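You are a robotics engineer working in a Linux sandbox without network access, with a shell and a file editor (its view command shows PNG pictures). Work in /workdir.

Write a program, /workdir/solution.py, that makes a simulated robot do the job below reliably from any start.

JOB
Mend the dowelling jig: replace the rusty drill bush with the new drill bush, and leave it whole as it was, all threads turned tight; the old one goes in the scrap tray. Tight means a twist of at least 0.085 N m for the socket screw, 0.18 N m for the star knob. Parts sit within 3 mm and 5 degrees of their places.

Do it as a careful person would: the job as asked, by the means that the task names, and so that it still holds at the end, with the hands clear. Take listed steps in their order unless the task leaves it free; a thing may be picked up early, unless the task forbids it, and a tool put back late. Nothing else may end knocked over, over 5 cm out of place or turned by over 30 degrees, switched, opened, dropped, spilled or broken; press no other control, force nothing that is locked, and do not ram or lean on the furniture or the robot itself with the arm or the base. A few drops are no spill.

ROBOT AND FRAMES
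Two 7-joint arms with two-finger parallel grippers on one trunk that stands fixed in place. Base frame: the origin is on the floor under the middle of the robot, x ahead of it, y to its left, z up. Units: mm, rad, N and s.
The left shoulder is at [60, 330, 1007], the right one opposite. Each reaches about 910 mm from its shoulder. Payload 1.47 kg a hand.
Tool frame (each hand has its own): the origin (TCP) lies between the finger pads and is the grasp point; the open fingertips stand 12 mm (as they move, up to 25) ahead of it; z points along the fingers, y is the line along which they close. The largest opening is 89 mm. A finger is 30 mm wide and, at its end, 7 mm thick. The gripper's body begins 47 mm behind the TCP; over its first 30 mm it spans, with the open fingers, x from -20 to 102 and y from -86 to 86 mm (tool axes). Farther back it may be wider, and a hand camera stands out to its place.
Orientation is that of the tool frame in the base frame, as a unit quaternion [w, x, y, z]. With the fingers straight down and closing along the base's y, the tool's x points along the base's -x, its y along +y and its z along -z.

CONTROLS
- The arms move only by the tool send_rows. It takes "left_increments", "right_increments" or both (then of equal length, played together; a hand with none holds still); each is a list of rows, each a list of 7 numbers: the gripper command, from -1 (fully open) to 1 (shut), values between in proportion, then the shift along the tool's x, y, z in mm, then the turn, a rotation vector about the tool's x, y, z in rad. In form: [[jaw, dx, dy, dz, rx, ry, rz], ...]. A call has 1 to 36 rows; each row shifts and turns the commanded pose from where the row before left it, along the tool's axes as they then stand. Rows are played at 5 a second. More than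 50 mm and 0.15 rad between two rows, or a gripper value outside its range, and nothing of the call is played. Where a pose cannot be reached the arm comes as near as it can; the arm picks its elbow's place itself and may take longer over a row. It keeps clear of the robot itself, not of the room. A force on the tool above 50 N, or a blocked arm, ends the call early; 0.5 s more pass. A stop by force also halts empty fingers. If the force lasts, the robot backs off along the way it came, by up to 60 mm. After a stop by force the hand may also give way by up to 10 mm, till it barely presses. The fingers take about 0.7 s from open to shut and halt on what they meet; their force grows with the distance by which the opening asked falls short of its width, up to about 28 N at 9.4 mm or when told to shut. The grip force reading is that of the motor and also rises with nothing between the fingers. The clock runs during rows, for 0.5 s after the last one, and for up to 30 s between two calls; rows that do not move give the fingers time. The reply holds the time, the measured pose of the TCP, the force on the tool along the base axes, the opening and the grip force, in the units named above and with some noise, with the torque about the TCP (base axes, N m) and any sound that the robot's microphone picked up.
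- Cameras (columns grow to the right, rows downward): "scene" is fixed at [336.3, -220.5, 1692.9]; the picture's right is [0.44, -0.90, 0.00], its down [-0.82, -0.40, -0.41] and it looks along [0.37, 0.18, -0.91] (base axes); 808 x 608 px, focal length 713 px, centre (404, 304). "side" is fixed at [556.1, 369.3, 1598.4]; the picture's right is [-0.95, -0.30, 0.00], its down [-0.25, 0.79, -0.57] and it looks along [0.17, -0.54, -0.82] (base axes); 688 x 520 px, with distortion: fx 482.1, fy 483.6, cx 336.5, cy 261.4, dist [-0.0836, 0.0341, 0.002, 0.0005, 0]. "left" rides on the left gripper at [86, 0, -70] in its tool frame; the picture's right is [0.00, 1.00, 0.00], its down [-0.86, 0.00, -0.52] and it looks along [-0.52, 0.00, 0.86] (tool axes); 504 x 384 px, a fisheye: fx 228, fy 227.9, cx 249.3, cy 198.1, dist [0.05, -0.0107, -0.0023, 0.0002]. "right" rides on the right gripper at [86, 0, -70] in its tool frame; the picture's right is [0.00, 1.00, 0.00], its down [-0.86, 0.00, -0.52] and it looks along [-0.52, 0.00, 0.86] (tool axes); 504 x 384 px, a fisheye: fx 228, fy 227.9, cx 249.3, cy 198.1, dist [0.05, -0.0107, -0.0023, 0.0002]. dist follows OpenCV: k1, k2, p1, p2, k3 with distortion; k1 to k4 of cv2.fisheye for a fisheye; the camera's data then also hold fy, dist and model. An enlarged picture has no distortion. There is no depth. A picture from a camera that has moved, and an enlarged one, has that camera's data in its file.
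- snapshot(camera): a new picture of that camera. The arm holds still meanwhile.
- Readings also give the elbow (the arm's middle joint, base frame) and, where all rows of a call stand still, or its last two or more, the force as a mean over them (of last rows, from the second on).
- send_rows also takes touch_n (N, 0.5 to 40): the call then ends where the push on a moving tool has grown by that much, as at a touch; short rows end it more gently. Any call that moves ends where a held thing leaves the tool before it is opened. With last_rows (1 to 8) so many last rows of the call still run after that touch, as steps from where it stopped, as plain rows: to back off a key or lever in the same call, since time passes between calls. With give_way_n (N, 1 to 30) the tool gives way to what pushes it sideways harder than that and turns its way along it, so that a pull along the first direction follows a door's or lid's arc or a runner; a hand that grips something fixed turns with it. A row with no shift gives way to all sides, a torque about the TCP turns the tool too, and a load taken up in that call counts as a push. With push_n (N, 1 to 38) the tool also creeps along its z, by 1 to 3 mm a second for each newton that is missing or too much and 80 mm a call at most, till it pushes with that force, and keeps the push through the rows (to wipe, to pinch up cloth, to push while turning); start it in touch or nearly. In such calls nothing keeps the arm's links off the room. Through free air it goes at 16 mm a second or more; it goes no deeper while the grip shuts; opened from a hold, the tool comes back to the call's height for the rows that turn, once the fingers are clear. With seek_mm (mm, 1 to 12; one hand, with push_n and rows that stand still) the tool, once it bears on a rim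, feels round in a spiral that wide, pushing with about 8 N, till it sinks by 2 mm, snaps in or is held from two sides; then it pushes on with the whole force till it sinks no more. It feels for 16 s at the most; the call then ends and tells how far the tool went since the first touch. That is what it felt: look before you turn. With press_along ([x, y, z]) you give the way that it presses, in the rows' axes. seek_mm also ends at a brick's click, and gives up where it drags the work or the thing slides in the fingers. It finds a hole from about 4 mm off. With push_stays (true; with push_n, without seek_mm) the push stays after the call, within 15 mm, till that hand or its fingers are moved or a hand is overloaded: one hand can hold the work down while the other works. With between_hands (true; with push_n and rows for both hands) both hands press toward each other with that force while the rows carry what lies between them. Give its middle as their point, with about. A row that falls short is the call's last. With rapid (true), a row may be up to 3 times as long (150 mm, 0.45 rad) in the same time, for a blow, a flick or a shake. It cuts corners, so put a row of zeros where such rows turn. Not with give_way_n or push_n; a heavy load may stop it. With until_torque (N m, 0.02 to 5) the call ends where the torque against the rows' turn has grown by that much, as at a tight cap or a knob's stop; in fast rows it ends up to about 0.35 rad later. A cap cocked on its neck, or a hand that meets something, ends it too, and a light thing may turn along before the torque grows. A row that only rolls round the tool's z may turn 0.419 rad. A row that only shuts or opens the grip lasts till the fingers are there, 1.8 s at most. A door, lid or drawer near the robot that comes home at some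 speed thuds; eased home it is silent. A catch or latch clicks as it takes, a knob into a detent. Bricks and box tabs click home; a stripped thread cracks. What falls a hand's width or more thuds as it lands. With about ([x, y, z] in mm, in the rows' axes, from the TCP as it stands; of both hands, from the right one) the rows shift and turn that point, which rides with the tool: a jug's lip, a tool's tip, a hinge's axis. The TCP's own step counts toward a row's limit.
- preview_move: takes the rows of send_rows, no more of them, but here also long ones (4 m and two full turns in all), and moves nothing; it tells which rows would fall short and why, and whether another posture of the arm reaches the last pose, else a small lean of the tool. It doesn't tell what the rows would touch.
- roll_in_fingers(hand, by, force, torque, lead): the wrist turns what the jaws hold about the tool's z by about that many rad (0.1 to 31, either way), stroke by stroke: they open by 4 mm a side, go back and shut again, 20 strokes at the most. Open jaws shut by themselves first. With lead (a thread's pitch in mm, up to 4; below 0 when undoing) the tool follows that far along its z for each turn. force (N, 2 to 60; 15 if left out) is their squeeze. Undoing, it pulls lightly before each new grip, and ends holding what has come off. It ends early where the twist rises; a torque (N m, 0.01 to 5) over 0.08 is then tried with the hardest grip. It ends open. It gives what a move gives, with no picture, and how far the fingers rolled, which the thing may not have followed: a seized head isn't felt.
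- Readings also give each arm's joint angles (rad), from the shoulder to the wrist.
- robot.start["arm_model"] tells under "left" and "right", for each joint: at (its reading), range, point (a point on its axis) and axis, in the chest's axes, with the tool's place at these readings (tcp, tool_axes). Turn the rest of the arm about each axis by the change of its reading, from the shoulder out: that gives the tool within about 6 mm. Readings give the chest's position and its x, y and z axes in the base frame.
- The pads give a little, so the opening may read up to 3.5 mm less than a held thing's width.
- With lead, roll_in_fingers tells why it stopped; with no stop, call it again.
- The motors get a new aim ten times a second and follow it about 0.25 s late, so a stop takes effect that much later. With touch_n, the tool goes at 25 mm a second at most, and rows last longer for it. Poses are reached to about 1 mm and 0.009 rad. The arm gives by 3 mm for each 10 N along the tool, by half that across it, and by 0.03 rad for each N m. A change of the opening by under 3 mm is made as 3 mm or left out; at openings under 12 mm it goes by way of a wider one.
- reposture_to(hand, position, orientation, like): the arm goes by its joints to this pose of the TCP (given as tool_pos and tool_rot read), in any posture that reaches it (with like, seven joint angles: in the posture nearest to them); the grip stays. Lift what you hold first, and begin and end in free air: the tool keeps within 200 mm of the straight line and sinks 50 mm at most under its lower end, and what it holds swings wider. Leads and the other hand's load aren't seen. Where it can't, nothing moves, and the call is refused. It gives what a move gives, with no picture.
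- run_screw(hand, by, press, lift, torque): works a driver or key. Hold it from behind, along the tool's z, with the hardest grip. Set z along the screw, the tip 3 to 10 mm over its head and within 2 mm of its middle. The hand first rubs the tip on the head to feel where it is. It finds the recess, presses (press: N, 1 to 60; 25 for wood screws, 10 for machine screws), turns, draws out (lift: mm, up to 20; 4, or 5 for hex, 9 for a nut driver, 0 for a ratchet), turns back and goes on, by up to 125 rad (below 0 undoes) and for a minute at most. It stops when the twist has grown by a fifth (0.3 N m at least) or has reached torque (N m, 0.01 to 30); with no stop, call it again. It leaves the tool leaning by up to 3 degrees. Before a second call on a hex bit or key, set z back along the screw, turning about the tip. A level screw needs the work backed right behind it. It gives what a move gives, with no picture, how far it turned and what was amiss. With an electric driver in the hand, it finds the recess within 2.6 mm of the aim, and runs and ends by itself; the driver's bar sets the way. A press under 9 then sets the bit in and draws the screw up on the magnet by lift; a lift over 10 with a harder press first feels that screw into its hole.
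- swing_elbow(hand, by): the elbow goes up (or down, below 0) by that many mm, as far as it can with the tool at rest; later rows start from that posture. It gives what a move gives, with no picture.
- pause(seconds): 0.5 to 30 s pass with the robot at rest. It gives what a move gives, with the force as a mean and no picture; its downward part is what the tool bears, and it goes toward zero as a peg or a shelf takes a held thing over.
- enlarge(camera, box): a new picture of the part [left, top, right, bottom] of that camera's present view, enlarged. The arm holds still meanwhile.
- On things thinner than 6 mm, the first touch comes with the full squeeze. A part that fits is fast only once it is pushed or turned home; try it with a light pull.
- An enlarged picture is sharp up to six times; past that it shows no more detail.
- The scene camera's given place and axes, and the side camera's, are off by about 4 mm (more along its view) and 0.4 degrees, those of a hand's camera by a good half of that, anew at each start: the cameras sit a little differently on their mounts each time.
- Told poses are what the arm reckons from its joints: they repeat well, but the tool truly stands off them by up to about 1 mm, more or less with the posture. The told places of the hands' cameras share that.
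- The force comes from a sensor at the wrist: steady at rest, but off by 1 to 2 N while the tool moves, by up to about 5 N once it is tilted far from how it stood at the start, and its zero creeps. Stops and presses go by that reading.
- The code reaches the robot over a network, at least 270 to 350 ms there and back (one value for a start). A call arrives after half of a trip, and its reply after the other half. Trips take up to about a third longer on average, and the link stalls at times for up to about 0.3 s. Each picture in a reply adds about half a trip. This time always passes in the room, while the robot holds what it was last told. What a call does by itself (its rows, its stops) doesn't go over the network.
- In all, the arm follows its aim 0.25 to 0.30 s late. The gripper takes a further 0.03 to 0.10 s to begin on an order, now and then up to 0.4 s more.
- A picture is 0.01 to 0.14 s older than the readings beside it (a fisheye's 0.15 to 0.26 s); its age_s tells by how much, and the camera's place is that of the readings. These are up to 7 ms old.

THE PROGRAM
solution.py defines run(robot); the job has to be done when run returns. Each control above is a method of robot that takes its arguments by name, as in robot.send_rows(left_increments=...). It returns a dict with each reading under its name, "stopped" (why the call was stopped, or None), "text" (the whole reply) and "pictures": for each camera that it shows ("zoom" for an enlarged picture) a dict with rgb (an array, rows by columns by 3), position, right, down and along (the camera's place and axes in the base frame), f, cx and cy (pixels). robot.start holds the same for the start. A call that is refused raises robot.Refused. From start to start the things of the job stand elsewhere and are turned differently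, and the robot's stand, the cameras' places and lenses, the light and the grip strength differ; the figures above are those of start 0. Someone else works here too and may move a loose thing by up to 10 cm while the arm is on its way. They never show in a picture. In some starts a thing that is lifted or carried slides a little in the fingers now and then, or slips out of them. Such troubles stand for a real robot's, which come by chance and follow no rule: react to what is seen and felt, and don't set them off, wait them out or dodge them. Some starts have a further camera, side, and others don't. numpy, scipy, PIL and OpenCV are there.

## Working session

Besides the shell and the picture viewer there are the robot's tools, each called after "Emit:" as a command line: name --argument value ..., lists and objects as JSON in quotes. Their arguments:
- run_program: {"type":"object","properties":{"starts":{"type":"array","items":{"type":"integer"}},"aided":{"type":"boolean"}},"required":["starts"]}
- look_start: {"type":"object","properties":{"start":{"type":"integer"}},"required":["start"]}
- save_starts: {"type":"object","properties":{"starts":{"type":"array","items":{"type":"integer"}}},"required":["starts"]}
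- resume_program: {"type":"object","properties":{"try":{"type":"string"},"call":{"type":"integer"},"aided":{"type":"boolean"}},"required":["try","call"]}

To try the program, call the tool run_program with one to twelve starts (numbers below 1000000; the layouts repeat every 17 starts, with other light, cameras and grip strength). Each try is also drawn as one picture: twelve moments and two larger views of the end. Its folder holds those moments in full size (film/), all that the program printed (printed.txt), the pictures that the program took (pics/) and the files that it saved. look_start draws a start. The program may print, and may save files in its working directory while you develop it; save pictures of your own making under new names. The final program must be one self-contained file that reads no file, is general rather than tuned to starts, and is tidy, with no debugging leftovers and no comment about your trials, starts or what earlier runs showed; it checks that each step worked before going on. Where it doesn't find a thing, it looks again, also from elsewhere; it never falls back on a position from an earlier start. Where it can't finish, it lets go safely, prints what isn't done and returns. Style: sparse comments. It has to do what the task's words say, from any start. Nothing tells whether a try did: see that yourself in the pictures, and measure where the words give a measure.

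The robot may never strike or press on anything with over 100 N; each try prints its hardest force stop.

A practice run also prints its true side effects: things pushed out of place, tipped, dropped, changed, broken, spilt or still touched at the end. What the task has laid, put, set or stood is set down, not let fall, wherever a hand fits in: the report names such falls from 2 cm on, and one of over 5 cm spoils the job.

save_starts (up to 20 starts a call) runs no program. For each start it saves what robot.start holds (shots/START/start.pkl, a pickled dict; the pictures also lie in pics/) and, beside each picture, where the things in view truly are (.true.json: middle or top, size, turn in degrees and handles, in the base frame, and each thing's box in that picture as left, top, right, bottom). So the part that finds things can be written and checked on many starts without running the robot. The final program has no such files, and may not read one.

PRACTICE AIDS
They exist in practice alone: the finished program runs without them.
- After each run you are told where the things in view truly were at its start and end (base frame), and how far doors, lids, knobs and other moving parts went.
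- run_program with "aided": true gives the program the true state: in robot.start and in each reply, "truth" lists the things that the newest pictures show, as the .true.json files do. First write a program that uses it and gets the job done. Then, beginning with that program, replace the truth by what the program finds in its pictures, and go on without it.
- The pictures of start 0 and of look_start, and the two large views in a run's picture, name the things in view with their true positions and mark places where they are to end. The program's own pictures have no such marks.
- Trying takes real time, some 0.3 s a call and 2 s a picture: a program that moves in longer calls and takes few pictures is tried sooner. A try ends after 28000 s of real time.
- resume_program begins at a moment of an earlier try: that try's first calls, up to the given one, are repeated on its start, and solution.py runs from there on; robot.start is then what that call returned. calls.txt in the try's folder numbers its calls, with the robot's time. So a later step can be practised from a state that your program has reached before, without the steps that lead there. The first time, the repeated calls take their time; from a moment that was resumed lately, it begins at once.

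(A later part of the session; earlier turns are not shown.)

```bash
cd /workdir && wc -l src/*.py && cat src/a_geometry.py src/b_vision.py
```

```text
  258 src/a_geometry.py
  185 src/b_vision.py
  115 src/c_world.py
  222 src/d_arm.py
  179 src/e_bench.py
  374 src/f_hands.py
  667 src/g_job.py
 2000 total
"""Mend the dowelling jig: swap its rusty drill bush for the new one. Units: mm, rad, N."""
from functools import lru_cache

import cv2
import numpy as np
from scipy.spatial import ConvexHull
from scipy.spatial.transform import Rotation

PI = np.pi
UP = np.array([0.0, 0.0, 1.0])


# ---------------------------------------------------------------- geometry

def frame(pos=(0, 0, 0), yaw=0.0, pitch=0.0, roll=0.0):
    cy, sy, cp, sp, cr, sr = (f(a) for a in (yaw, pitch, roll) for f in (np.cos, np.sin))
    return np.array([[cy * cp, cy * sp * sr - sy * cr, cy * sp * cr + sy * sr, pos[0]],
                     [sy * cp, sy * sp * sr + cy * cr, sy * sp * cr - cy * sr, pos[1]],
                     [-sp, cp * sr, cp * cr, pos[2]], [0, 0, 0, 1]])


def axes(x, y, z, pos):
    T = np.eye(4)
    T[:3] = np.column_stack([x, y, z, pos])
    return T


def twist(shift, turn, about):
    """The motion that turns by a rotation vector about a point and then shifts."""
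    T = np.eye(4)
    T[:3, :3] = Rotation.from_rotvec(turn).as_matrix()
    T[:3, 3] = np.add(about, shift) - T[:3, :3] @ about
    return T


def raised(T, height):
    return frame((0, 0, height)) @ T


def carry(T, X):
    return np.asarray(X, float) @ T[:3, :3].T + T[:3, 3]


def rotvec(T):
    return Rotation.from_matrix(T[:3, :3]).as_rotvec()


def yaw_of(T):
    return np.arctan2(T[1, 0], T[0, 0])


def tilt_of(T):
    return np.arccos(np.clip(T[2, 2], -1, 1))


def wrap(angle, period=2 * PI):
    return (angle + period / 2) % period - period / 2


def unit(v):
    return v / (np.linalg.norm(v, axis=-1, keepdims=True) + 1e-12)


def apart(A, B):
    return np.linalg.norm(A[:3, 3] - B[:3, 3])


def grid(*ranges):
    return np.stack(np.meshgrid(*ranges, indexing='ij'), -1).reshape(-1, len(ranges))


def spread(low, high, step):
    return np.linspace(low, high, int(np.ceil((high - low) / step)) + 1)


inv, norm = np.linalg.inv, np.linalg.norm


# ---------------------------------------------------------------- shapes

class Shape:
    """Convex solids, points on their skin, and edge samples (point, tangent, rounding radius)."""

    def __init__(self, step=2.5):
        self.step, self.solids = step, []
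        self.edges, self.skin = np.zeros((0, 7)), np.zeros((0, 3))

    def curve(self, points, tangents, radius=0.0):
        rows = np.column_stack([points, unit(tangents), np.full(len(points), radius)])
        self.edges = np.vstack([self.edges, rows])
        return self

    def line(self, a, b, radius=0.0):
        n = max(2, int(norm(np.subtract(b, a)) / self.step))
        along = np.tile(np.subtract(b, a, dtype=float), (n, 1))
        return self.curve(a + along * (np.arange(n)[:, None] + 0.5) / n, along, radius)

    def ring(self, r, z, at=(0, 0), lobes=0.0, radius=0.0):
        t = np.linspace(0, 2 * PI, 48 if lobes else int(10 + 2 * r), endpoint=False)
        r = r + lobes * np.cos(6 * t)
        points = np.column_stack([at[0] + r * np.cos(t), at[1] + r * np.sin(t), 0 * t + z])
        return self.curve(points, np.roll(points, -1, 0) - np.roll(points, 1, 0), radius)

    def solid(self, corners):
        planes = np.unique(ConvexHull(corners).equations.round(3), axis=0)
        low, high = corners.min(0), corners.max(0)
        points = grid(*(spread(a, b, 2 * self.step) for a, b in zip(low, high)))
        depth = (points @ planes[:, :3].T + planes[:, 3]).max(1)
        self.skin = np.vstack([self.skin, corners, points[abs(depth) < 0.1]])
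        self.solids.append((planes, corners, (low + high) / 2, norm(high - low) / 2))
        return self

    def box(self, length, width, z0, z1, at=(0, 0), radius=0.0):
        low = np.array([at[0] - length / 2, at[1] - width / 2, z0]) + radius
        high = np.array([at[0] + length / 2, at[1] + width / 2, z1]) - radius
        corners = grid(*zip(low, high))
        for i in range(8):
            for bit in (1, 2, 4):
                if not i & bit:
                    self.line(corners[i], corners[i | bit], radius)
        if radius:
            corners = (corners[:, None] + radius * unit(grid(*[(-1.0, 0.0, 1.0)] * 3))).reshape(-1, 3)
        return self.solid(corners[ConvexHull(corners).vertices])

    def rod(self, r, z0, z1, at=(0, 0), chamfer=0.0):
        self.ring(r, z0 + chamfer, at).ring(r, z1 - chamfer, at)
        return self.line((*at, z0 + chamfer), (*at, z1 - chamfer), r).core(r, z0, z1, at)

    def core(self, r, z0, z1, at=(0, 0)):
        t, z = grid(np.arange(12) * PI / 6, spread(z0, z1, 2 * self.step)).T
        return self.solid(np.column_stack([at[0] + r * np.cos(t), at[1] + r * np.sin(t), z]))

    def add(self, other, T=np.eye(4), outlined=True):
        """Take in another shape at a pose; without outline it only hides and blocks."""
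        if outlined:
            edges = other.edges
            self.curve(carry(T, edges[:, :3]), edges[:, 3:6] @ T[:3, :3].T, edges[:, 6])
            self.skin = np.vstack([self.skin, carry(T, other.skin)])
        back = inv(T)
        for planes, corners, mid, size in other.solids:
            self.solids.append((planes @ back, carry(T, corners), carry(T, mid), size))
        return self

    def hides(self, points, eye):
        hidden, rays = np.zeros(len(points), bool), eye - points
        ways = unit(rays)
        for planes, _, mid, size in self.solids:
            to_mid = mid - points
            near = (to_mid ** 2).sum(1) - np.maximum((to_mid * ways).sum(1), 0) ** 2 < size ** 2
            near &= ~hidden
            if near.any():
                rate = rays[near] @ planes[:, :3].T + 1e-9
                t = -(points[near] @ planes[:, :3].T + planes[:, 3] + 0.15) / rate
                enter = np.where(rate < 0, t, 0).max(1)
                hidden[near] = np.maximum(enter, 0) < np.where(rate > 0, t, 1).min(1)
        return hidden

    def outline(self, T, eye, cover=None, most=None):
        """Base-frame points and tangents of the edges that an eye can see."""
        edges = self.edges
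        if most and len(edges) > most:
            edges = edges[np.linspace(0, len(edges) - 1, most).astype(int)]
        local = carry(inv(T), eye)
        rounded = edges[:, 6] > 0
        side = unit(np.cross(edges[:, 3:6], local - edges[:, :3])) * edges[:, 6:]
        points = np.vstack([edges[:, :3] + side, (edges[:, :3] - side)[rounded]])
        tangents = np.vstack([edges[:, 3:6], edges[rounded, 3:6]])
        seen = ~self.hides(points, local)
        points, tangents = carry(T, points[seen]), tangents[seen] @ T[:3, :3].T
        seen = np.ones(len(points), bool) if cover is None else ~cover.hides(points, eye)
        return points[seen], tangents[seen]


BUSH_SEATS = [(-32, -10), (0, -10), (32, -10)]
SCREW_SEATS = [(-57, -10), (57, -10)]
STUD, PINS = (0, 17), [(-40, 17), (40, 17)]


def body_shape():
    shape = Shape().box(144, 56, 0, 30).rod(3, 30, 67, STUD, 0.8)
    for at in BUSH_SEATS:
        shape.ring(7.5, 30, at)
    return shape


def plate_shape():
    shape = Shape().box(136, 52, 0, 10)
    for at in PINS:
        shape.rod(3, 10, 19, at, 0.8)
    for at in BUSH_SEATS:
        shape.ring(7.7, 10, at)
    return shape


def bar_shape():
    shape = Shape().box(100, 18, 0, 16)
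    for u, z in grid((-40, 0, 40), (0, 16)):
        shape.ring(3.7, z, (u, 0))
    return shape


def knob_shape():
    shape = Shape().rod(7, 0, 8).core(12.1, 8.5, 22)
    for turn in range(3):
        shape.add(Shape().box(28.5, 7, 9, 21.5), frame(yaw=turn * PI / 3), False)
    return shape.ring(13.85, 9, lobes=1.75).ring(12.5, 20.8, lobes=1.75, radius=1.2)


def bush_shape():
    shape = Shape(1.5).rod(7, 0.8, 20).rod(10, 20, 24).rod(7, 24, 39.2).core(6.2, 0, 40)
    return shape.ring(6.2, 40).ring(6.2, 0).ring(4.1, 39.9).ring(4.1, 0.1)


def screw_shape():
    return Shape(1.5).rod(3, 0, 20).rod(5, 20, 26, chamfer=0.3)


def key_shape():
    return Shape().box(76, 20, 94, 114, radius=4).rod(2.7, 0, 94)


def block_shape():
    return Shape().box(36, 40, 0, 45).ring(3.5, 45)


def holder_shape():
    return Shape().box(30, 100, 0, 16)


def board_shape():
    return Shape(6.0).box(310, 640, -9, 0).box(40, 40, 0, 14, (80, 261))


def tray_shape():
    shape = Shape().box(76, 100, 0, 4)
    shape.edges = shape.edges[:0]
    for side in (-1, 1):
        shape.box(4, 104, 0, 22, (side * 40.5, 0), 1.5).box(79, 4, 0, 22, (0, side * 53), 1.5)
    return shape


def tip_ahead(width):
    return float(np.interp(width, [0, 14, 20, 30, 40, 52, 70, 89], [24.5, 25, 25, 24.7, 24, 22.4, 18.5, 12]))


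@lru_cache(None)
def finger_shape(width, grow=0.0):
    shape, tip = Shape(2.0), tip_ahead(width) + grow
    for side in (-1, 1):
        for wide, thick, back in ((30, 7.3, 0), (16, 14.2, 8), (27, 17, 41), (18, 27, 44), (18, 40, 53)):
            shape.box(wide + 2 * grow, thick + 2 * grow, tip - 70, tip - back, (0, side * (width + thick) / 2))
    return shape


@lru_cache(None)
def hand_points(width):
    body = Shape(3.5).box(44, 172, -110, -45).box(84, 60, -110, -45, (62, 0))
    return np.vstack([finger_shape(width).skin, body.skin, Shape(8.0).core(58, -300, -110).skin])


# ---------------------------------------------------------------- seeing

FLAT = np.eye(6)[:, [0, 1, 5]]          # ways to move: shift x, y, z, then turn x, y, z
LEVEL = np.eye(6)[:, [0, 1, 2, 5]]
SHIFT = np.eye(6)[:, [0, 1]]


def pixels_of(picture, points):
    """Where points show in a camera's whole, distorted picture."""
    x, y, z = ((points - picture['position']) @ picture[k] for k in ('right', 'down', 'along'))
    r, k = np.hypot(x, y) + 1e-9, picture.get('dist', [0] * 4)
    if picture.get('model') == 'fisheye':
        t = np.arctan2(r, z)
        scale = t * np.polyval([*k[3::-1], 1], t * t) / r
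    else:
        z = np.maximum(z, 1.0)
        scale = np.polyval([k[1], k[0], 1], np.minimum(r / z, 1.0) ** 2) / z
    return [picture['cx'], picture['cy']] + picture['f'] * np.column_stack([scale * x, scale * y])


def camera_pose(picture):
    T = axes(*(picture[k] for k in ('right', 'down', 'along', 'position')))
    T[:3, :3] = Rotation.from_matrix(T[:3, :3]).as_matrix()
    return T


class View:
    """An enlarged picture, its camera's pose and what hides parts of it."""

    def __init__(self, picture, pose, cover=None):
        self.rgb, self.pose, self.cover = picture['rgb'], pose, cover
        self.f, self.centre = picture['f'], np.array([picture['cx'], picture['cy']])
        self.size = np.array(self.rgb.shape[1::-1])
        self.tone = np.log(self.rgb.astype(np.float32) + 25)
        self._slopes, self._maps = {}, {}

    @property
    def eye(self):
        return self.pose[:3, 3]

    def project(self, points):
        local = (points - self.eye) @ self.pose[:3, :3]
        depth = np.maximum(local[..., 2:], 1.0)
        return self.centre + self.f * local[..., :2] / depth, depth[..., 0] / self.f

    def inside(self, pixels):
        return ((pixels > 3) & (pixels < self.size - 4)).all(-1)

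    def slopes(self, blur):
        blur = 2 ** (round(2 * np.log2(np.clip(blur, 1, 6))) / 2)
        if blur not in self._slopes:
            smooth = cv2.GaussianBlur(self.tone, (0, 0), blur) * blur / 8
            self._slopes[blur] = [cv2.Sobel(smooth, cv2.CV_32F, *d) for d in ((1, 0), (0, 1))]
        return self._slopes[blur]

    def samples(self, shape, T, most=None):
        """Visible edge points, their pixels and normals, and the mm that a pixel spans there."""
        points, tangents = shape.outline(T, self.eye, self.cover, most)
        pixels, scale = self.project(points)
        way = (self.project(points + 0.1 * tangents)[0] - pixels) * scale[:, None]
        keep = self.inside(pixels) & (norm(way, axis=1) > 0.02)
        return points[keep], pixels[keep], unit(way[keep]) @ [[0, 1], [-1, 0]], scale[keep]

    def offsets(self, shape, T, reach):
        """For each visible edge point: the way (base frame) and distance to the picture's edge."""
        points, pixels, normals, scale = self.samples(shape, T)
        if len(points) < 8:
            return points, points, scale * 0, scale * 0
        steps = np.linspace(-1, 1, 21)
        span = np.maximum(reach / scale, 2.5)
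        probe = (pixels[:, None] + (span[:, None] * steps)[..., None] * normals[:, None]).astype(np.float32)
        gx, gy = (cv2.remap(g, probe, None, cv2.INTER_LINEAR) for g in self.slopes(np.median(span) / 7))
        nx, ny = normals.T[:, :, None, None]
        power = norm(gx * nx + gy * ny, axis=2) - norm(gy * nx - gx * ny, axis=2)
        before, mid, after = power[:, :-2], power[:, 1:-1], power[:, 2:]
        merit = np.sqrt(np.maximum(mid, 0)) * np.exp(-1.2 * steps[1:-1] ** 2) * (mid >= np.maximum(before, after))
        row, best = np.arange(len(points)), merit.argmax(1)
        before, mid, after = before[row, best], mid[row, best], after[row, best]
        fine = np.clip((after - before) / (2 * (2 * mid - before - after) + 1e-9), -0.5, 0.5)
        distance = (steps[best + 1] + 0.1 * fine) * span * scale
        weight = np.clip((mid - 0.007) / 0.028, 0, 1) * (merit[row, best] > 0)
        ways = np.column_stack([normals, -((pixels - self.centre) * normals).sum(1) / self.f])
        return points, ways @ self.pose[:3, :3].T, distance, weight

    def score(self, shape, T):
        """The share of the visible outline that the picture bears out."""
        slack = 0.35 + self.project(T[:3, 3])[1]
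        points, _, distance, weight = self.offsets(shape, T, 2 * slack)
        return (np.sqrt(weight) * (abs(distance) < slack)).sum() / max(len(points), 25)

    def edge_maps(self, slack):
        """Edge strength in eight directions, widened by so many pixels."""
        slack = max(1, int(round(slack)))
        if slack not in self._maps:
            gx, gy = self.slopes(slack / 3)
            maps = []
            for t in np.arange(8) * PI / 8:
                c, s = np.cos(t), np.sin(t)
                power = norm(gx * c + gy * s, axis=2) - 2 * norm(gy * c - gx * s, axis=2)
                power = np.sqrt(np.clip((power - 0.01) / 0.08, 0, 1)).astype(np.float32)
                power = cv2.dilate(power, np.ones((2 * slack - 1,) * 2, np.uint8))
                maps.append(cv2.GaussianBlur(power, (0, 0), slack / 2))
            self._maps[slack] = np.pad(np.stack(maps)[:, 1:-1, 1:-1], ((0, 0), (1, 1), (1, 1)))
        return self._maps[slack]

    def sweep(self, shape, poses, radius, step):
        """Slide each pose over a level square; give (merit, best pose) for each, best first."""
        span = spread(-radius, radius, step)
        shifts, found = grid(span, span, [0.0]), []
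        maps = self.edge_maps(0.7 * step / self.project(poses[0][:3, 3])[1])
        for T in poses:
            points, _, normals, _ = self.samples(shape, T, 220)
            if len(points) < 12:
                continue
            bins = np.rint(np.arctan2(normals[:, 1], normals[:, 0]) * 8 / PI).astype(int) % 8
            pixels = np.clip(np.rint(self.project(points + shifts[:, None])[0]), 0, self.size - 1).astype(int)
            merit = maps[bins, pixels[..., 1], pixels[..., 0]].sum(1) / max(len(points), 25)
            found.append((merit.max(), frame(shifts[merit.argmax()]) @ T))
        return sorted(found, key=lambda f: -f[0])

    def colour_share(self, shape, T, test):
        """The share of the shape's visible area that passes a colour test."""
        points = carry(T, shape.skin + 0.15 * (shape.skin.mean(0) - shape.skin))
        pixels = self.project(points)[0]
        keep = self.inside(pixels)
        if self.cover is not None:
            keep &= ~self.cover.hides(points, self.eye)
        if keep.sum() < 5:
            return 0.0
        u, v = pixels[keep].astype(int).T
        return test(*self.rgb[v, u].T.astype(float)).mean()


def distinct(rated, shape, most):
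    """The (rating, pose) pairs, best first, with only so many at one place."""
    kept, middle = [], shape.skin.mean(0)
    for rating, T in sorted(rated, key=lambda f: -f[0]):
        if sum(norm(carry(T, middle) - carry(F, middle)) < 18 for _, F in kept) < most:
            kept.append((rating, T))
    return kept


def robust(distance, weight, reach):
    return np.sqrt(weight) * np.clip(1 - (distance / reach) ** 2, 0, 1)


def fit(views, shape, T, ways=FLAT, reach=2.5, about=None, stiffness=0.3):
    """Move a shape in the given ways until its outline lies on the pictures' edges."""
    for span in np.geomspace(reach, 0.6, 6):
        centre = T[:3, 3] if about is None else carry(T, about)
        A, b = [np.diag([1, 1, 1, 20, 20, 20]) * stiffness], [np.zeros(6)]
        for view in views:
            points, normals, distance, weight = view.offsets(shape, T, span)
            w = robust(distance, weight, max(span, 2.5 * view.project(centre)[1]))
            A.append(np.hstack([normals, np.cross(points - centre, normals)]) * w[:, None])
            b.append(distance * w)
        step = ways @ np.linalg.lstsq(np.vstack(A) @ ways, np.concatenate(b), rcond=None)[0]
        T = twist(step[:3], step[3:], centre) @ T
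    return T


def calibrate(views, tools, shape, poses):
    """From one still shape, found in each of several hand pictures: its pose and the camera seat's error."""
    told = [inv(tool) @ view.pose for view, tool in zip(views, tools)]
    A = np.vstack([np.hstack([np.eye(2), -tool[:2, :2]]) for tool in tools])
    x, y, *shift = np.linalg.lstsq(A, np.concatenate([T[:2, 3] for T in poses]), rcond=None)[0]
    T = frame((x, y, np.mean([T[2, 3] for T in poses])), yaw_of(poses[0]))
    error = np.array([*shift, 0, 0, 0, 0])
    prior = np.diag([0.3, 0.3, 100, 300, 300, 300])
    for span in np.geomspace(2.0, 0.6, 7):
        A, b = [np.hstack([np.zeros((6, 4)), prior])], [-prior @ error]
        for view, tool, seat in zip(views, tools, told):
            view.pose = tool @ twist(error[:3], error[3:], seat[:3, 3]) @ seat
            points, normals, distance, weight = view.offsets(shape, T, span)
            w, R = robust(distance, weight, max(span, 1.0)), tool[:3, :3]
            thing = np.hstack([normals, np.cross(points - T[:3, 3], normals)]) @ LEVEL
            camera = np.hstack([normals @ R, np.cross(points - view.eye, normals) @ R])
            A.append(np.hstack([thing, -camera]) * w[:, None])
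            b.append(distance * w)
        step = np.linalg.lstsq(np.vstack(A), np.concatenate(b), rcond=None)[0]
        T = twist(step[:3], step[3] * UP, T[:3, 3]) @ T
        error += step[4:]
    return T, twist(error[:3], error[3:], told[0][:3, 3])
```

```bash
cd /workdir && cat src/c_world.py src/d_arm.py
```

```text
# ---------------------------------------------------------------- things

def is_blue(r, g, b):
    return (b > 1.5 * r + 8) & (b > 1.1 * g)


def is_red(r, g, b):
    return (r > 1.45 * g + 8) & (r > 1.45 * b)


def is_painted(r, g, b):
    return is_blue(r, g, b) | is_red(r, g, b)


def is_brown(r, g, b):
    return (r > 1.2 * g + 4) & (r > 1.3 * b + 4)


def is_yellow(r, g, b):
    return (g > 1.9 * b + 10) & (r > 0.9 * g) & (r < 1.35 * g)


class Grip:
    """Pads close on a part at a point; the hand's x axis takes one of the headings."""

    def __init__(self, point, width, depth, headings, gap=12, roll=0.0):
        self.point, self.width, self.depth = np.array(point, float), width, depth
        self.base = frame(point, roll=roll)
        self.headings, self.opening = headings, min(width + gap, 89)

    def tool(self, heading, lean=0.0, depth=None, aside=0.0):
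        """The tool's pose in the part's frame."""
        ahead = tip_ahead(self.width) - (self.depth if depth is None else depth)
        return self.base @ frame(yaw=heading, roll=PI) @ frame(pitch=lean) @ frame((aside, 0, -ahead))

    def spans(self, shape, tool):
        """Whether nothing wider than the grip comes between the pads."""
        x, y, z = carry(inv(tool), shape.skin).T
        return (abs(y[(abs(x) < 16) & (z < tip_ahead(self.width) + 1)]) < self.width / 2 + 1).all()


class Part:
    """A thing whose pose is kept in its parent's frame: another part, a hand, or none."""

    def __init__(self, name, shape, period=0.0, colour=None, grips=(), rests=(), travel=0.0):
        self.name, self.shape, self.period, self.colour = name, shape, period, colour
        self.travel = travel        # how far it slides into or out of its seat
        self.grips, self.rests = grips, [frame(pitch=p, roll=r) for p, r in ((0, 0), *rests)]
        self.parent, self.offset, self.seat, self.lost = None, None, None, False

    @property
    def pose(self):
        return self.offset if self.parent is None else self.parent.pose @ self.offset

    @pose.setter
    def pose(self, T):
        self.offset = T if self.parent is None else inv(self.parent.pose) @ T

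    def attach(self, parent, T=None):
        T = self.pose if T is None else T
        self.parent = parent
        self.pose = T

    @property
    def seated(self):
        return self.seat is not None and self.parent is self.seat[0]

    def rides_on(self, other):
        return self is other or (isinstance(self.parent, Part) and self.parent.rides_on(other))

    def resting(self, rest, xy, yaw, floor):
        """The pose that lies in this rest on a level floor, its middle over xy."""
        T = frame(yaw=yaw) @ rest
        points = carry(T, self.shape.skin)
        middle = (points.min(0) + points.max(0)) / 2
        return frame((*(xy - middle[:2]), floor - points[:, 2].min())) @ T


class Relief:
    """The height of whatever stands on the bench, in 1 mm cells."""
    CORNER, CELLS = np.array([300, -900]), (900, 1800)

    def __init__(self, shapes, bench):
        self.height, self.grown = np.full(self.CELLS, bench, np.float32), {}
        solids = [corners for shape in shapes for _, corners, _, _ in shape.solids]
        for corners in sorted(solids, key=lambda c: c[:, 2].max()):
            hull = cv2.convexHull(np.rint(16 * (corners[:, :2] - self.CORNER)[:, ::-1]).astype(np.int32))
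            cv2.fillConvexPoly(self.height, hull, float(corners[:, 2].max()), cv2.LINE_8, 4)

    def cells(self, points):
        return tuple(np.clip(np.rint(points[..., :2] - self.CORNER), 0, np.subtract(self.CELLS, 1)).astype(int).T)

    def under(self, points, margin=0):
        if margin not in self.grown:
            disc = cv2.getStructuringElement(cv2.MORPH_ELLIPSE, (2 * margin + 1,) * 2)
            self.grown[margin] = cv2.dilate(self.height, disc)
        return self.grown[margin][self.cells(points)]

    def clearance(self, points, T, margin):
        points = carry(T, points)
        return (points[:, 2] - self.under(points, margin)).min()

    def buried(self, points, floor):
        """The share of the points that lie within things higher than a floor."""
        under = self.under(points)
        return ((under > floor) & (points[:, 2] < under - 3)).mean()

    def room(self, floor):
        """For each cell, the signed distance to the nearest thing; the floor's own edge may come nearer."""
        free = self.height < floor + 2
        outside, inside, edge = (cv2.distanceTransform(cells.astype(np.uint8), cv2.DIST_L2, 5)
                                 for cells in (free, ~free, self.height > floor - 2))
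        return np.minimum(outside - inside, np.where(edge > 6, edge + 14, edge - 7))


# ---------------------------------------------------------------- the arms

class Trouble(Exception):
    """A step did not work; it may be tried again."""


class Link:
    """The robot, and its newest readings."""

    def __init__(self, robot):
        self.robot, self.readings = robot, robot.start

    def call(self, control, **arguments):
        try:
            reply = getattr(self.robot, control)(**arguments)
        except self.robot.Refused as why:
            raise Trouble(f'{control} was refused: {why}')
        if 'left_tool_pos' in reply:
            self.readings = reply
        return reply

    def enlarge(self, camera, whole, points):
        """An enlarged picture that holds the points; whole is a plain picture with the camera's data."""
        pixels = pixels_of(whole, points)
        size = np.array(whole['rgb'].shape[1::-1])
        half = np.minimum(max(np.ptp(pixels, axis=0).max() / 2, size[0] / 20), size / 2)
        middle = np.clip((pixels.min(0) + pixels.max(0)) / 2, half, size - half)
        box = [int(v) for v in (*(middle - half), *(middle + half))]
        return self.call('enlarge', camera=camera, box=box)['pictures']['zoom']


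class Arm:
    WRIST, CRANK, LENGTH = 247, 76, 648     # TCP to wrist, the wrist's offset, wrist to shoulder at most
    ROLL = 2.8                              # usable travel of the last joint, either way

    def __init__(self, link, name):
        self.link, self.name, self.side = link, name, 1 if name == 'right' else -1
        start = link.readings
        self.shoulder = np.add(start['chest position'], start['arm_model'][name]['point'][0])
        self.whole = start['pictures'][name]
        self.sag, self.mend = 0.0, np.eye(4)
        self.mount = inv(self.pose) @ camera_pose(self.whole)
        self.jaw = 1 - 2 * self.width / 89
        self.held = self.held_grip = self.held_width = None

    def read(self, what):
        return self.link.readings[f'{self.name}_{what}']

    @property
    def pose(self):
        T = frame(np.add(self.read('tool_pos'), self.sag * UP))
        T[:3, :3] = Rotation.from_quat(np.roll(self.read('tool_rot'), -1)).as_matrix()
        return T

    @property
    def width(self):
        return self.read('gripper_width')

    @property
    def force(self):
        return np.array(self.link.readings.get(f'{self.name}_mean force', self.read('wrist_force')))

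    @property
    def torque(self):
        """The twist that resists a clockwise turn."""
        return self.read('torque')[2]

    @property
    def turn(self):
        return self.roll(self.pose)

    def outward(self, pos, z):
        way = (pos - self.WRIST * z - self.shoulder) * [1, 1, 0]
        return unit(way - (way @ z) * z)

    def spare(self, T):
        """How much farther the arm could stretch at a pose."""
        pos, z = T[:3, 3], T[:3, 2]
        return self.LENGTH - norm(pos - self.WRIST * z - self.CRANK * self.outward(pos, z) - self.shoulder)

    def strain(self, T):
        return 0.05 * max(40 - self.spare(T), 0)

    def roll(self, T):
        """The turn of the hand from camera outward: about what the last joint has to give."""
        out = self.outward(T[:3, 3], T[:3, 2])
        return np.arctan2(-out @ T[:3, 1], out @ T[:3, 0])

    def posed(self, pos, roll=0.0, z=-UP):
        out = self.outward(np.asarray(pos, float), z)
        return axes(out, np.cross(z, out), z, pos) @ frame(yaw=roll)

    def reaches(self, T, rise=0.0):
        return abs(self.roll(T)) < 2.6 and 10 < min(self.spare(T), self.spare(raised(T, rise))) < 290

    def between(self, start, goal, step, turn):
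        """Poses from start to goal; the hand rolls the way that the last joint can go."""
        first, last = self.roll(start), self.roll(goal)
        if abs(first) > 2:
            joint = self.side * self.read('joint angles')[6]
            first = joint + wrap(first - joint)
        if abs(last) > 2.7:
            last = first + wrap(last - first)
        swing = abs(last - first) + 1.1 * norm(goal[:3, 2] - start[:3, 2]) + apart(start, goal) / 450
        n = int(max(apart(start, goal) / step, swing / turn)) + 1
        mixed = (start + (goal - start) * i / n for i in range(1, n + 1))
        return [self.posed(T[:3, 3], first + (last - first) * (i + 1) / n, unit(T[:3, 2]))
                for i, T in enumerate(mixed)]

    def rows_through(self, poses, start=None):
        rows, here = [], self.pose if start is None else start
        for T in poses:
            step = inv(here) @ T
            n = int(max(norm(step[:3, 3]) / 48, norm(rotvec(step)) / 0.148)) + 1
            part = twist([0, 0, 0], rotvec(step) / n, np.zeros(3))[:3, :3]
            shift = step[:3, 3] / n
            for _ in range(n):
                rows.append([self.jaw, *shift, *rotvec(step) / n])
                shift = part.T @ shift
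            here = T
        return rows

    def rest_rows(self, n=1):
        return [[self.jaw, 0, 0, 0, 0, 0, 0]] * n

    def shift_rows(self, shift, n=1):
        return [[self.jaw, *(self.pose[:3, :3].T @ shift / n), 0, 0, 0]] * n

    def roll_rows(self, angle, about, ahead=0.0, most=0.4):
        """Rows that roll the hand about a point of the tool."""
        n = int(max(abs(angle) / most, np.hypot(angle * norm(about[:2]), ahead) / 1.85)) + 1
        return [[self.jaw, *twist(UP * ahead / n, UP * angle / n, about)[:3, 3], 0, 0, angle / n]] * n

    def send(self, rows, **options):
        """Play rows; gives why they were stopped, if they were."""
        stopped = None
        for i in range(0, len(rows), 36):
            options[f'{self.name}_increments'] = np.array(rows[i:i + 36], float).tolist()
            stopped = self.link.call('send_rows', **options)['stopped']
            if stopped:
                break
        self.check_hold(stopped)
        return stopped

    def check_hold(self, stopped):
        part = self.held
        if part and ('left the tool' in (stopped or '') or self.width < self.held_width - 4):
            self.forget()
            part.lost = True
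            raise Trouble(f'the {part.name} left the fingers')

    def arrive(self, stopped, goal):
        if stopped or apart(self.pose, goal) > 8 or norm(rotvec(inv(self.pose) @ goal)) > 0.06:
            raise Trouble(f'the {self.name} arm did not get there ({stopped})')

    def follow(self, poses):
        self.arrive(self.send(self.rows_through(poses)), poses[-1])

    def move(self, goal, step=30.0):
        self.follow(self.between(self.pose, goal, step, 0.14))

    def feel(self, goal, step=2.0, force=4.0):
        """Go to a near pose until something is touched; gives the distance that was left."""
        self.send(self.rows_through(self.between(self.pose, goal, step, 0.05)), touch_n=force)
        return self.pose[2, 3] - goal[2, 3]

    def settle(self, goal, point=(0, 0, 0), within=0.35):
        """Correct the pose until a point of the tool stands where the goal has it."""
        for _ in range(4):
            miss = carry(goal, point) - carry(self.pose, point)
            turn = rotvec(goal @ inv(self.pose))
            if norm(miss[:2]) < within and abs(miss[2]) < 1 and norm(turn) < 0.012:
                return
            turn = turn * (norm(turn) > 0.006)
            self.follow([twist(0.85 * miss, turn, carry(self.pose, point)) @ self.pose])

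    def ease(self):
        """End a push."""
        self.send(self.rest_rows(5), push_n=1)

    def set_jaw(self, width):
        self.jaw = float(np.clip(1 - 2 * width / 89, -1, 1))

    def shut(self, part, grip):
        self.jaw = 1.0
        self.send(self.rest_rows())
        if not -3.5 < self.width - grip.width < 4.5:
            raise Trouble(f'the fingers closed to {self.width} mm on the {part.name}')

    def hold(self, part, grip):
        """Take the part to be in the fingers, which have centred it."""
        self.held, self.held_grip, self.held_width = part, grip, self.width
        part.attach(self)
        part.offset = frame((0, -carry(part.offset, grip.point)[1], 0)) @ part.offset

    def forget(self, parent=None):
        if self.held:
            self.held.attach(parent)
        self.held = None

    def release(self, opening, parent=None):
        self.forget(parent)
        self.set_jaw(opening)
        self.send(self.rest_rows())

    def unfold(self, goal):
        """Go to a pose in free air, in the posture with the elbow straight up."""
        way = goal[:3, 3] - self.shoulder
        like = [self.side * np.arctan2(way[1], way[0]), 0.4, 0, 1.5, 0, 1.2, self.side * self.roll(goal)]
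        self.link.call('reposture_to', hand=self.name, position=(goal[:3, 3] - self.sag * UP).tolist(),
                       orientation=np.roll(Rotation.from_matrix(goal[:3, :3]).as_quat(), 1).tolist(),
                       like=[float(q) for q in like])

    def picture(self, points):
        """An enlarged picture from the hand's camera that holds the points."""
        lens = self.pose @ self.mend @ self.mount
        whole = dict(self.whole, **dict(zip(('right', 'down', 'along', 'position'), lens[:3].T)))
        picture = self.link.enlarge(self.name, whole, points)
        pose = self.pose @ self.mend @ inv(self.pose) @ raised(camera_pose(picture), self.sag)
        return View(picture, pose, Shape().add(finger_shape(round(self.width), 0.7), self.pose, False))
```

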